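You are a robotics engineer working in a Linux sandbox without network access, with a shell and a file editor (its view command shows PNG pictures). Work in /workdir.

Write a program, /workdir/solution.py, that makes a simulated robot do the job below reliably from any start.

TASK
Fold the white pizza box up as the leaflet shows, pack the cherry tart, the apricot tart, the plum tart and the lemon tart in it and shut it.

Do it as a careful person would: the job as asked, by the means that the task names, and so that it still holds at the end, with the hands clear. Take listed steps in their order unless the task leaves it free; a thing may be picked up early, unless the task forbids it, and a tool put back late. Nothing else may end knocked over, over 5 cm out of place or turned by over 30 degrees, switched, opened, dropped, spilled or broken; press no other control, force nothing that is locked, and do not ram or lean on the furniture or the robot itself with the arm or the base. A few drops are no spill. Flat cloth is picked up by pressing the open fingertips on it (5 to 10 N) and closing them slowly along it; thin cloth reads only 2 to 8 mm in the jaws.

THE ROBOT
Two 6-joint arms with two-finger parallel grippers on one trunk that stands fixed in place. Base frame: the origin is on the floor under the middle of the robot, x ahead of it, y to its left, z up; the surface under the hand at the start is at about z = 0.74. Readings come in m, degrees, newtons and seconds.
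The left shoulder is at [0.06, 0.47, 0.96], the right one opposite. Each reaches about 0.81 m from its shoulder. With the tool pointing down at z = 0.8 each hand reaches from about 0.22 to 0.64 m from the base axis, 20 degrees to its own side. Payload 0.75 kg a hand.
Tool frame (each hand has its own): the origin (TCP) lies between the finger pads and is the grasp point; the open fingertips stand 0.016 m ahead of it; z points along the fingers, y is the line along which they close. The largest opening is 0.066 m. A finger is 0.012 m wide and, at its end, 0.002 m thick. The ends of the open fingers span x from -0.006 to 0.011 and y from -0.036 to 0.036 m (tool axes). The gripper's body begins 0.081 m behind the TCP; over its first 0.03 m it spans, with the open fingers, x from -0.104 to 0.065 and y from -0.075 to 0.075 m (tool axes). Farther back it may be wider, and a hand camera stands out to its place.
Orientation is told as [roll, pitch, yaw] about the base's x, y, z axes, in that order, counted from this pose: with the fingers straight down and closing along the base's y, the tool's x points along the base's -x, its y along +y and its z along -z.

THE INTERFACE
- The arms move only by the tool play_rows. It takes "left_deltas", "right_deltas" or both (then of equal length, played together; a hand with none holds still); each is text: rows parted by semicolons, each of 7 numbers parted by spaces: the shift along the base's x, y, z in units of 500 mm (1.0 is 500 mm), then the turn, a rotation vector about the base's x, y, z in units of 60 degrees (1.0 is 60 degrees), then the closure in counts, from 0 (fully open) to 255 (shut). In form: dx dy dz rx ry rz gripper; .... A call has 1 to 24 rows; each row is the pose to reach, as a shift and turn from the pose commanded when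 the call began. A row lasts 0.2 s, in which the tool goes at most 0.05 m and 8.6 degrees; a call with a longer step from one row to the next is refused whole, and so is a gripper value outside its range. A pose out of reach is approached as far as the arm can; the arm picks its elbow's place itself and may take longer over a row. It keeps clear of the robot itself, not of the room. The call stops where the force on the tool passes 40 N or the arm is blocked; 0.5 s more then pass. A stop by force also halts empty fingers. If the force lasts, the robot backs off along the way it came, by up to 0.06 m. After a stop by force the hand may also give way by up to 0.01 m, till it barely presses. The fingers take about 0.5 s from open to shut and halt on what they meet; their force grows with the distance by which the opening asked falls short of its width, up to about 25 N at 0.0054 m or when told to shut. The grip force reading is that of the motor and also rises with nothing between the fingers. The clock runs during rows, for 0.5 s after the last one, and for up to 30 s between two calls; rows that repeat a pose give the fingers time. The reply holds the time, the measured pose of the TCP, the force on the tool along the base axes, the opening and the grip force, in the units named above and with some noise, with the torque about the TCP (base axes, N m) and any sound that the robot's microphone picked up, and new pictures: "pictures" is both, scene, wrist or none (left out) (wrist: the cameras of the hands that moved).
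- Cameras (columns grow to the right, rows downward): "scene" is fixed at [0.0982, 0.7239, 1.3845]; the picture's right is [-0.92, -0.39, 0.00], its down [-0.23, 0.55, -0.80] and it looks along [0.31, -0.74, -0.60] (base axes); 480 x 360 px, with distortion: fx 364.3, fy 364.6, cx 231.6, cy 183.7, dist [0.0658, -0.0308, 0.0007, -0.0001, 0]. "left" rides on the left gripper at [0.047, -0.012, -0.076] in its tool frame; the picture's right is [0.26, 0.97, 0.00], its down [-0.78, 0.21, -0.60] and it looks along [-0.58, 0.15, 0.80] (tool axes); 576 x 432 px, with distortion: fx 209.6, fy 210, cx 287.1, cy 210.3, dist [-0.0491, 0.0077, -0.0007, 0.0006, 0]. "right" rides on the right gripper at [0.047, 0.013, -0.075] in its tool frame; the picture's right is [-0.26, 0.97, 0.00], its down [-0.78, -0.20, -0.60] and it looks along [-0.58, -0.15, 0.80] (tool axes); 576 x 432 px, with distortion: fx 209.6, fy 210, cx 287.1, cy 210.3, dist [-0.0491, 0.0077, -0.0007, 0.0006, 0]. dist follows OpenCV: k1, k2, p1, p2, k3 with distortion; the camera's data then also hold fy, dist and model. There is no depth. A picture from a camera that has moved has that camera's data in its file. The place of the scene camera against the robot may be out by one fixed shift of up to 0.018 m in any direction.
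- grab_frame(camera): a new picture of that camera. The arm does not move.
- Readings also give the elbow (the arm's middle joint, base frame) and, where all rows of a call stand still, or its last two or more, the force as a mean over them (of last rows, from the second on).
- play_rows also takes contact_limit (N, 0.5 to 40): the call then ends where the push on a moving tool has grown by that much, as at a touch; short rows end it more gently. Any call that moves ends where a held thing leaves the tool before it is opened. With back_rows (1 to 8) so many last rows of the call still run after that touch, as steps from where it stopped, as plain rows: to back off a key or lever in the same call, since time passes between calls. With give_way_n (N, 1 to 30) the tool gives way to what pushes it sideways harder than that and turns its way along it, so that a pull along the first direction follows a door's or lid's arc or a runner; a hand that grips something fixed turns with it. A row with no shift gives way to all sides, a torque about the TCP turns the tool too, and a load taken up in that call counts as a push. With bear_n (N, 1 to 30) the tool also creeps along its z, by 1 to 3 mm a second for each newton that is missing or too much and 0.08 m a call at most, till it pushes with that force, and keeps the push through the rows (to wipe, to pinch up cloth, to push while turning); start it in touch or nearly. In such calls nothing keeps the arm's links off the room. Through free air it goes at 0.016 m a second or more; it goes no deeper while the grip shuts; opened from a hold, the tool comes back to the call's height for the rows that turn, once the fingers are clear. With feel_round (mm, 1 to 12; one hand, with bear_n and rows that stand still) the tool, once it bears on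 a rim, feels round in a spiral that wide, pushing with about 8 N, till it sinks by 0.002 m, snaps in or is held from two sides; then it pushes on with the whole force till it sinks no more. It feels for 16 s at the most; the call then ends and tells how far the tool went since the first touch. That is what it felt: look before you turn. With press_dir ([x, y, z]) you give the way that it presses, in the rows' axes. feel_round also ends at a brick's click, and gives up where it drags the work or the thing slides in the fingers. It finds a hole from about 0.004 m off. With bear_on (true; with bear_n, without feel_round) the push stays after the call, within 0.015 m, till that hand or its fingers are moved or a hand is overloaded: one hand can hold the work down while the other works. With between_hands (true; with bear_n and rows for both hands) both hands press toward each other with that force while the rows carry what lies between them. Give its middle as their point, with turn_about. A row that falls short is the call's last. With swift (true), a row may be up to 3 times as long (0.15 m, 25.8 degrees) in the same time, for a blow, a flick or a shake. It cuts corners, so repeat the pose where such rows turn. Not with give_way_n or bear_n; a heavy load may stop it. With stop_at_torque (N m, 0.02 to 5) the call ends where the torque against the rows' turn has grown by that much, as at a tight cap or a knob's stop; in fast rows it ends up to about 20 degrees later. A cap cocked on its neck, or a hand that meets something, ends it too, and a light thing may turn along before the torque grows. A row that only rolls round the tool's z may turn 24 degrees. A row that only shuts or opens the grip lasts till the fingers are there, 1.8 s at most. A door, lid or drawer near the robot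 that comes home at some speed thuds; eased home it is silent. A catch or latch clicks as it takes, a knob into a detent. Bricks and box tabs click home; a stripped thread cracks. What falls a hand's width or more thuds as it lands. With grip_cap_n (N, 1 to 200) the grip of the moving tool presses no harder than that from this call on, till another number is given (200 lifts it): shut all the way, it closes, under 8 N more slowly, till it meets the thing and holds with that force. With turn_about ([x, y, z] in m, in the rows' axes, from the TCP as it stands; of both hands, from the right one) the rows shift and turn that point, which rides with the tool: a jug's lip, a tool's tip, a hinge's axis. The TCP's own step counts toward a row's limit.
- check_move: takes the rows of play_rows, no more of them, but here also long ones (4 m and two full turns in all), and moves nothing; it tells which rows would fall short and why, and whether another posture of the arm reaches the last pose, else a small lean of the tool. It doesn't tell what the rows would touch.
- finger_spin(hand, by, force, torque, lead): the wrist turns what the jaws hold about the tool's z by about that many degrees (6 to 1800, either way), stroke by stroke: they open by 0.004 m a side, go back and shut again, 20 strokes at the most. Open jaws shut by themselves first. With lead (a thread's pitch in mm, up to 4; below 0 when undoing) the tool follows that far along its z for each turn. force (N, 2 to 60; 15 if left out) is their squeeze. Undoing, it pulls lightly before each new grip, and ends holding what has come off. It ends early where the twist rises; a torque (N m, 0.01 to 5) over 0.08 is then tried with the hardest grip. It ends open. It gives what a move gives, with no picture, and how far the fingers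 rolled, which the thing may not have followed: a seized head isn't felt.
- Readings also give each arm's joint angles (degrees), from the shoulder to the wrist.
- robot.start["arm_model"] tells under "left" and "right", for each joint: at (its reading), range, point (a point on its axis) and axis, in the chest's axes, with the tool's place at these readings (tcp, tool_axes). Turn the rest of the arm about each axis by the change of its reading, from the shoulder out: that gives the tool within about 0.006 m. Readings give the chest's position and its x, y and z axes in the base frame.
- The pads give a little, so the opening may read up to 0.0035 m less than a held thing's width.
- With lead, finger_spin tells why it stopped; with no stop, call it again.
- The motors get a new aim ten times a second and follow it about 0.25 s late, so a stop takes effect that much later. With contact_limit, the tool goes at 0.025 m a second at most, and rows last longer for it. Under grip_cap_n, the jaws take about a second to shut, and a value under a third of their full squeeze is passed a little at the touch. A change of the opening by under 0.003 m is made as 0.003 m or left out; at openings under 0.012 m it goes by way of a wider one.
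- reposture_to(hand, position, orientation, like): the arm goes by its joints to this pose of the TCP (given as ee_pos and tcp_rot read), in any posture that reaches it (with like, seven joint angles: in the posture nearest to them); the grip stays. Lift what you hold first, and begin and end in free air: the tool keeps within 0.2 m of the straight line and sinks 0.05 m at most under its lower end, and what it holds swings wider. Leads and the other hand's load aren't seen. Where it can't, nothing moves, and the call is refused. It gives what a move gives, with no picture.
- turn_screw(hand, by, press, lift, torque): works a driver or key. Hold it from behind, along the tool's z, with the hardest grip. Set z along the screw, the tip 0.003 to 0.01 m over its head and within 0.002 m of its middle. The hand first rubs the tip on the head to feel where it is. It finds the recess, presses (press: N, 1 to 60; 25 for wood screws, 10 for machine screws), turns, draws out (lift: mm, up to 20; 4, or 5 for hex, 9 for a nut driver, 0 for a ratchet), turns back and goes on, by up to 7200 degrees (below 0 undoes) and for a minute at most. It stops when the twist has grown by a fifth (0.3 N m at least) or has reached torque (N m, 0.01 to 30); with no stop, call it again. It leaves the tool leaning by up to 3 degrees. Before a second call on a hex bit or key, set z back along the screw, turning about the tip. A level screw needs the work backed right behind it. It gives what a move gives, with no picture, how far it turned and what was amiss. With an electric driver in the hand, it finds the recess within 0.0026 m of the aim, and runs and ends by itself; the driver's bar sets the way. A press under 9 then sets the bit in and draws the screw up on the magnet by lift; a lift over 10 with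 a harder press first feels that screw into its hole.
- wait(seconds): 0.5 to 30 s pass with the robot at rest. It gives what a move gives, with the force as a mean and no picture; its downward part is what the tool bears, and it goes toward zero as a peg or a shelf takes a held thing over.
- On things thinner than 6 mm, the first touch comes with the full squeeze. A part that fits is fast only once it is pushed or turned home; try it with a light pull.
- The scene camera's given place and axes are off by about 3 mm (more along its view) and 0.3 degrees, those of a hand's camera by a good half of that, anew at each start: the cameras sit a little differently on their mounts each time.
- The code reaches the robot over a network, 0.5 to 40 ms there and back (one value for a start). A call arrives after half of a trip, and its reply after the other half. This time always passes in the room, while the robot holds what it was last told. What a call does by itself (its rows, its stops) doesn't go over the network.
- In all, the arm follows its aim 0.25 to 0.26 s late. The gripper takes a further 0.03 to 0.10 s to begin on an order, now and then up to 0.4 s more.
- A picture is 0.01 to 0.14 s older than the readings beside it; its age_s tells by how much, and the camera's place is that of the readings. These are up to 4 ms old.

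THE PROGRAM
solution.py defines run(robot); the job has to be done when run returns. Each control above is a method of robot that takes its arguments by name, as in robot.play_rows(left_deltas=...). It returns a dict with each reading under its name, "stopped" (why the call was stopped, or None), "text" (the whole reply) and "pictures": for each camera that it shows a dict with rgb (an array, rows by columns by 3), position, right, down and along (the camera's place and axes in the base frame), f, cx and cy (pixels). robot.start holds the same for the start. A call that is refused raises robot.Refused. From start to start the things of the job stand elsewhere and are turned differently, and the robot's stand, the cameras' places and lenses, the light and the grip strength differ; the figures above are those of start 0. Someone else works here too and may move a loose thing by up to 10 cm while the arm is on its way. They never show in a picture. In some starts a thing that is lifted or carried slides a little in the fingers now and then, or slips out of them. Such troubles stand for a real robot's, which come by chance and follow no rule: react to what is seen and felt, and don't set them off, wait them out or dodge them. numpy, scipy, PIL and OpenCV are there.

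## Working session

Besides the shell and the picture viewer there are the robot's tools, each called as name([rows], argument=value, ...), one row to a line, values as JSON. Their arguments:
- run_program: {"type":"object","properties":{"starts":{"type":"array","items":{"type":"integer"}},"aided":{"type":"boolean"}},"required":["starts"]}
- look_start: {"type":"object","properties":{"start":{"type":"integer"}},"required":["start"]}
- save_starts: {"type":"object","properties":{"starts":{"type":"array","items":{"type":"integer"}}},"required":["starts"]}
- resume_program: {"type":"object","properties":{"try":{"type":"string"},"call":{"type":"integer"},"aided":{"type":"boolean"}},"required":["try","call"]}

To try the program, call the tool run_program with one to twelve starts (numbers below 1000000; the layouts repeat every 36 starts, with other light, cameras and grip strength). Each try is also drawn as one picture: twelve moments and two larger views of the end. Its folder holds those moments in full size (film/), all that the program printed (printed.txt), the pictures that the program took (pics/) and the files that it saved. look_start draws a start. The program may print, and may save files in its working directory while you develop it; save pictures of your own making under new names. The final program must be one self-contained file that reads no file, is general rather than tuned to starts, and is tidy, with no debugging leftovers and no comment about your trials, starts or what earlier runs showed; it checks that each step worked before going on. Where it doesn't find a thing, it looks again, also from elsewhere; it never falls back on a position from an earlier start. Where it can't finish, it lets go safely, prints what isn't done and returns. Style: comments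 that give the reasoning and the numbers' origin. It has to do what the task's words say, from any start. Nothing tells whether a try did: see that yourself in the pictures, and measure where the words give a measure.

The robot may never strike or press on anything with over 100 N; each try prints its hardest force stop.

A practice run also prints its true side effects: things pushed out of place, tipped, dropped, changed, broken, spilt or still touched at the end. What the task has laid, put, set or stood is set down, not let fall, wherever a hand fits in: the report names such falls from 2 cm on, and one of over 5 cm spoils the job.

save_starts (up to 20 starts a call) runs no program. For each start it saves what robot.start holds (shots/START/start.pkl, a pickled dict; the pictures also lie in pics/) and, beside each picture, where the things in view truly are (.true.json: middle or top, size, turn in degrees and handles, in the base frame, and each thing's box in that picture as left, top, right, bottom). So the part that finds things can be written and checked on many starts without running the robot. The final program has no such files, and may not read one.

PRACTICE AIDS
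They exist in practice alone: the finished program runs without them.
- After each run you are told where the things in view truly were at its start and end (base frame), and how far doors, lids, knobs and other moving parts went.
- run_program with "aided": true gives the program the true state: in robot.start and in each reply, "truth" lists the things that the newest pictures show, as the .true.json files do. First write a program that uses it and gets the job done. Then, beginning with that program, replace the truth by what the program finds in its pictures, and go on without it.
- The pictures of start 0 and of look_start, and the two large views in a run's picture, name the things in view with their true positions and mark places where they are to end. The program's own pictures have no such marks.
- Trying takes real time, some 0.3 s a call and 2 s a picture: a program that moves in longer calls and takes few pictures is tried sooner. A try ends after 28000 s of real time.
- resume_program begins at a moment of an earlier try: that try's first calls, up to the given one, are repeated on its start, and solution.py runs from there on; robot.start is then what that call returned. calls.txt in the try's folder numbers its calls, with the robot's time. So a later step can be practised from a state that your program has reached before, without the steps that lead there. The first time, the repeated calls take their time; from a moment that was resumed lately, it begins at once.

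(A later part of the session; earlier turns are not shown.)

```bash
cd /workdir && wc -l src/*.py && cat mk.sh o.sh
```

```text
  178 src/p1_arm.py
  124 src/p2_box.py
  474 src/p3_see.py
  270 src/p4_move.py
  292 src/p5_fold.py
  465 src/p6_job.py
   86 src/z_dbg.py
 1889 total
#!/bin/bash
# mk.sh until tries [run step]  : development build;  mk.sh final : the program alone
cd /workdir
if [ "$1" = final ]; then cat src/p?_*.py > solution.py; else
echo "{\"until\": ${1:-99}, \"tries\": ${2:-3}, \"resume\": [\"${3:-}\", ${4:-0}]}" > cfg.json
cat src/p?_*.py src/z_dbg.py > solution.py; fi
python3 -m py_compile solution.py && python3 -m pyflakes solution.py 2>/dev/null | grep -v imported; true
#!/bin/bash
# o.sh [n newest runs] [regex of lines to hide]
cd /workdir; for d in $(ls -d runs/*|tail -${1:-1}); do echo "#### $d"; grep -Ev "${2:-zzzz}" $d/out.txt | grep -v '^ *[~^]*$' | cut -c1-230; done
```

```bash
cd /workdir && cat src/p1_arm.py src/p2_box.py
```

```text
"""Fold a pizza box from its flat blank, pack four tarts in it and shut it."""

from typing import NamedTuple

import cv2
import numpy as np
from scipy.ndimage import gaussian_filter1d, map_coordinates
from scipy.spatial.transform import Rotation

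MM = 0.001
DEG = np.pi / 180
UP = np.array([0.0, 0.0, 1.0])
HANDS = ("left", "right")
TABLE = 0.74                            # height of the work surface
DOWNWARD = np.diag([-1.0, 1.0, -1.0])   # tool axes at roll = pitch = yaw = 0
JOINTS = [0, 1, 3, 4, 5, 6]             # the third of the seven readings is a dummy


def sin(degrees):
    return np.sin(degrees * DEG)


def cos(degrees):
    return np.cos(degrees * DEG)


def unit(v):
    return np.asarray(v, float) / np.linalg.norm(v)


def skew(v):
    return np.array([[0, -v[2], v[1]], [v[2], 0, -v[0]], [-v[1], v[0], 0]])


def turn(v):
    """Rotation matrix of a rotation vector."""
    angle = np.sqrt(v[0] ** 2 + v[1] ** 2 + v[2] ** 2)
    k = skew(v) / max(angle, 1e-12)
    return np.eye(3) + np.sin(angle) * k + (1 - np.cos(angle)) * k @ k


def turn_of(R):
    return Rotation.from_matrix(R).as_rotvec()


def tool_axes(reading):
    return Rotation.from_euler("xyz", reading, degrees=True).as_matrix() @ DOWNWARD


class Chain:
    """Kinematics of one arm; joint angles are in radians."""

    def __init__(self, model, chest):
        self.axis = [unit(model["axis"][j]) for j in JOINTS]
        self.point = [np.add(model["point"][j], chest) for j in JOINTS]
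        self.zero = np.radians(model["at"])[JOINTS]
        self.limits = np.radians(model["range"])[JOINTS]
        self.tcp = np.add(model["tcp"], chest)
        self.tool = Rotation.from_matrix(np.transpose(model["tool_axes"])).as_matrix()

    def forward(self, q):
        """TCP, tool axes, and each joint's axis and place."""
        R, t, axes, points = np.eye(3), np.zeros(3), [], []
        for axis, point, angle in zip(self.axis, self.point, q - self.zero):
            axes.append(R @ axis)
            points.append(R @ point + t)
            R = R @ turn(axis * angle)
            t = points[-1] - R @ point
        return R @ self.tcp + t, R @ self.tool, np.array(axes), np.array(points)

    def inverse(self, p, R, q):
        """Joint angles near q for a pose, and by how much they miss it (m)."""
        q = np.array(q, float)
        for _ in range(40):
            p1, R1, axes, points = self.forward(q)
            error = np.r_[p - p1, 0.2 * turn_of(R @ R1.T)]
            if np.abs(error).max() < 2e-6:
                break
            J = np.vstack([np.cross(axes, p1 - points).T, 0.2 * axes.T])
            step = np.linalg.solve(J.T @ J + 1e-6 * np.eye(6), J.T @ error)
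            q = np.clip(q + step / max(1.0, np.abs(step).max() / 0.3), *self.limits.T)
        return q, np.linalg.norm(error)


TIP = np.array([4.5, 0.0, 16.0]) * MM   # middle of the fingertips in the tool frame
FULL_WIDTH = 66                         # mm
SOFTNESS = np.array([0.3, 0.27, 0.16, 0.7, 0.5, 1.0]) * DEG     # of the joints, per N m; measured

# What is learnt about each arm from the pictures, with the spread expected beforehand:
# joint zero errors, shift and turn of its foot, shift and turn of its camera on the hand,
# and flex of the joints under the hand's weight (per metre of lever).
ZERO, FOOT_SHIFT, FOOT_TURN = slice(0, 6), slice(6, 9), slice(9, 12)
EYE_SHIFT, EYE_TURN, FLEX = slice(12, 15), slice(15, 18), slice(18, 24)
ARM_SPREAD = np.r_[np.array([1, 1, 1, 2.5, 2, 3.5]) * DEG, [5 * MM] * 3, [0.5 * DEG] * 3,
                   [1.8 * MM] * 3, [0.2 * DEG] * 3, np.array([0.01, 2, 2, 8, 5, 0.01]) * DEG]


def levers(p, R, axes, points):
    """Lever of the hand's weight (0.12 m behind the TCP) about each joint."""
    return np.einsum("ij,ij->i", np.cross(p - 0.12 * R[:, 2] - points, -UP), axes)


class Arm:
    """One arm: its readings, and the map between them and the true pose of the hand."""

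    def __init__(self, name, start, errors):
        self.name = name
        self.chain = Chain(start["arm_model"][name], start["chest position"])
        self.errors = errors            # view into the estimator's state
        self.read(start)
        self.goal = self.q.copy()       # joint angles last aimed at
        self.sent = self.chain.forward(self.q)[:2]      # pose last commanded
        self.way = np.zeros(6)          # direction in which each joint last turned
        self.trim = np.zeros((2, 6))    # learnt extra lead per direction and joint
        self.opening = FULL_WIDTH       # opening last asked for (mm)
        self.push = np.zeros(3)         # force last asked of the fingertips

    def read(self, reply):
        self.reading = np.array(reply[self.name + "_ee_pos"]), tool_axes(reply[self.name + "_tcp_rot"])
        near = np.radians(reply[self.name + "_joint angles"])[JOINTS]
        self.q = self.chain.inverse(*self.reading, near)[0]
        self.width = reply[self.name + "_width"]

    def true_pose(self, q, slack=0.0):
        """Like Chain.forward, with the learnt errors applied."""
        e, foot = self.errors, self.chain.point[0]
        p, R, axes, points = self.chain.forward(q + e[ZERO] + slack + e[FLEX] * levers(*self.chain.forward(q)))
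        T = turn(e[FOOT_TURN])
        shift = foot + e[FOOT_SHIFT]
        return T @ (p - foot) + shift, T @ R, axes @ T.T, (points - foot) @ T.T + shift

    def tip_pose(self, q=None):
        p, R = self.true_pose(self.q if q is None else q)[:2]
        return p + R @ TIP, R

    def joints_for(self, tip, R, near):
        """Readings at which the fingertips truly are at this pose, and the miss (m)."""
        e, foot = self.errors, self.chain.point[0]
        T = turn(e[FOOT_TURN]).T
        q, miss = self.chain.inverse(T @ (tip - R @ TIP - foot - e[FOOT_SHIFT]) + foot, T @ R, near + e[ZERO])
        return q - e[ZERO] - e[FLEX] * levers(*self.chain.forward(q - e[ZERO])), miss

    def lead(self, q, way):
        """How far the command must lie beyond q for the joints to arrive at q.

        A soft joint sags under the hand's weight and trails by its friction, which at the
        shoulder grows with the load. The figures are measured, in degrees.
        """
        lever = levers(*self.chain.forward(q))
        sag = np.array([0, 3.05, 1.1, 6, 2, 0]) * lever
        friction = np.array([0.18, 0.5 + 1.4 * abs(lever[1]), 0.45, 0.2, 0.2, 0.2])
        trim = self.trim.mean(0) + way * (self.trim[1] - self.trim[0]) / 2
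        return (way * friction - sag) * DEG + trim

    def give(self, q, push):
        """How far the joints give way when the fingertips push with this force."""
        p, R, axes, points = self.chain.forward(q)
        return SOFTNESS * (np.cross(axes, p + R @ TIP - points) @ push)

    def command(self, goal, opening, push, gliding):
        """Make this the arm's aim and return the pose to command for it."""
        q = goal + self.give(goal, push)
        turned = np.where(np.abs(goal - self.goal) > 0.05 * DEG, goal - self.goal,
                          q - self.goal - self.give(self.goal, self.push))
        self.way = np.clip(self.way + turned / (0.1 * DEG), -1, 1)
        self.goal, self.opening, self.push = goal, opening, push
        return self.chain.forward(q + self.lead(q, self.way * gliding))[:2]

    def learn(self):
        """At rest in free air: take what the joints fell short by into their lead."""
        short = np.clip(self.goal - self.q, -0.6 * DEG, 0.6 * DEG)
        self.trim += 0.7 * short * np.array([1 - self.way, 1 + self.way]) / 2
        self.goal = self.q.copy()

    def halt(self, force):
        """After a stop the robot aims at where the arm is, with the load that it bears."""
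        self.goal, self.push = self.q.copy(), -force
        self.sent = self.chain.forward(self.q + self.lead(self.q, np.zeros(6)) + self.give(self.q, self.push))[:2]


# ---------------------------------------------------------------------------------------------
# The box. Its frame lies in the middle of the floor, half way through the card, with y toward
# the lid. All figures are millimetres measured on the flat blank; "+" and "-" name the two
# halves along x.

CARD = 2.8 * MM
SIDES = (-1, 1)


def strip(half, y0, y1):
    return [(-half, y0), (half, y0), (half, y1), (-half, y1)]


def make_panels():
    """name -> (parent, point on the hinge, hinge axis, convex outline)."""
    panels = {
        "floor": (None, (0, 0), (1, 0), strip(91.5, -96.6, 96.6)),
        "front": ("floor", (0, -96.6), (-1, 0), strip(91.5, -144.6, -96.6)),
        "top": ("front", (0, -144.6), (-1, 0), strip(88.5, -151.4, -144.6)),
        "inner": ("top", (0, -151.4), (-1, 0), [(-87, -199), (87, -199), (88.4, -151.4), (-88.4, -151.4)]),
        "back": ("floor", (0, 96.6), (1, 0), strip(91.5, 96.6, 144.6)),
        "lid": ("back", (0, 144.6), (1, 0), strip(86.9, 144.6, 327.4)),
        "flap": ("lid", (0, 327.4), (1, 0), [(-82, 327.4), (82, 327.4), (72, 367), (-72, 367)]),
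    }
    for s in SIDES:
        def mirrored(points):
            return [(s * x, y) for x, y in points][::s]
        side = named("side", s)
        panels[side] = ("floor", (s * 91.5, 0), (0, -s), mirrored(
            [(91.5, -93.2), (139.5, -93.2), (139.5, 93.2), (91.5, 93.2)]))
        panels[named("front ear", s)] = (side, (0, -93.2), (-1, 0), mirrored(
            [(94, -154), (129.5, -154), (137.8, -132), (137.8, -93.2), (94, -93.2)]))
        panels[named("back ear", s)] = (side, (0, 93.2), (1, 0), mirrored(
            [(94, 93.2), (138, 93.2), (138, 127), (128.6, 147.2), (94, 147.2)]))
        panels[named("wing", s)] = ("lid", (s * 86.9, 0), (0, -s), mirrored(
            [(86.9, 149), (99, 153), (112, 166.5), (127, 193.5), (127, 304.3), (86.9, 321)]))
    return {name: (parent, np.r_[point, 0] * MM, np.r_[axis, 0.0], np.array(outline) * MM)
            for name, (parent, point, axis, outline) in panels.items()}


def named(part, s):
    return part + ("+" if s > 0 else "-")


PANELS = make_panels()
NAMES = list(PANELS)


def lineage(name):
    return [] if name == "floor" else lineage(PANELS[name][0]) + [name]


def panel_frames(R, origin, angles):
    """name -> (R, t) that carries a point of the flat blank to its place; angles by NAMES."""
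    frames = {"floor": (R, origin)}
    for name, angle in zip(NAMES[1:], angles[1:]):
        parent, point, axis, _ = PANELS[name]
        Rp, tp = frames[parent]
        Rc = Rp @ turn(axis * angle)
        frames[name] = Rc, tp + Rp @ point - Rc @ point
    return frames


def outline_edges(outline):
    """Start, direction, outward normal and length of each edge of an anticlockwise outline."""
    step = np.roll(outline, -1, 0) - outline
    length = np.linalg.norm(step, axis=1)
    along = step / length[:, None]
    return outline, along, along[:, ::-1] * [1, -1], length


EDGES = {name: outline_edges(PANELS[name][3]) for name in NAMES}


def on_hinge(name, point):
    _, origin, axis, _ = PANELS[name]
    return name != "floor" and abs(np.cross(axis, np.r_[point, 0] - origin)[2]) < 0.1 * MM


def make_marks():
    """Points along the lines that show in a picture: (panel, point, outward normal, kind)."""
    marks = []
    for k, name in enumerate(NAMES[1:], 1):
        children = [c for c in NAMES if PANELS[c][0] == name]
        for start, along, out, length in zip(*EDGES[name]):
            middle = start + along * length / 2
            if length < 15 * MM or any(on_hinge(c, middle) for c in children):
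                continue
            kind = HINGE if on_hinge(name, middle) else FLUTED if abs(out[0]) > 0.7 else CUT
            for t in np.linspace(4 * MM, length - 4 * MM, max(2, int(length / (5.5 * MM)))):
                point = start + along * t
                if name == "inner" and out[1] < -0.9:       # two tabs stand out by 3 mm
                    if min(abs(abs(point[0]) - x * MM) for x in (33.5, 67.5)) < 3 * MM:
                        continue
                    point = point + out * 3 * MM * (33.5 * MM < abs(point[0]) < 67.5 * MM)
                marks.append((k, *point, 0, *out, 0, kind))
    for x in np.arange(38, 66, 4.5):                        # the two slots in the floor
        marks += [(0, s * x * MM, -89.8 * MM, 0, 0, 1, 0, SLOT) for s in SIDES]
    marks = np.array(marks)
    return marks[:, 0].astype(int), marks[:, 1:4], marks[:, 4:7], marks[:, 7].astype(int)


# Cuts that run along y lay the flutes bare, a brown band; the other cuts are white.
CUT, FLUTED, HINGE, SLOT = range(4)
MARK_PANEL, MARK_POINT, MARK_OUT, MARK_KIND = make_marks()
MOVED_BY = np.array([[hinge in lineage(name) for hinge in NAMES] for name in NAMES])


def first_hit(frames, eye, points):
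    """Panel that the ray from eye through each point meets first (-1: none), and how far off."""
    rays = points - eye
    rays = rays / np.linalg.norm(rays, axis=1)[:, None]
    which, reach = np.full(len(rays), -1), np.full(len(rays), np.inf)
    for k, name in enumerate(NAMES):
        R, t = frames[name]
        origin, local = R.T @ (eye - t), rays @ R
        far = -origin[2] / np.where(np.abs(local[:, 2]) < 1e-6, 1e-6, local[:, 2])
        start, _, out, _ = EDGES[name]
        outside = ((origin[:2] + far[:, None] * local[:, :2]) @ out.T - (start * out).sum(1)).max(1)
        hit = (far > 0) & (far < reach) & (outside < 0)
        which[hit], reach[hit] = k, far[hit]
    return which, reach
```

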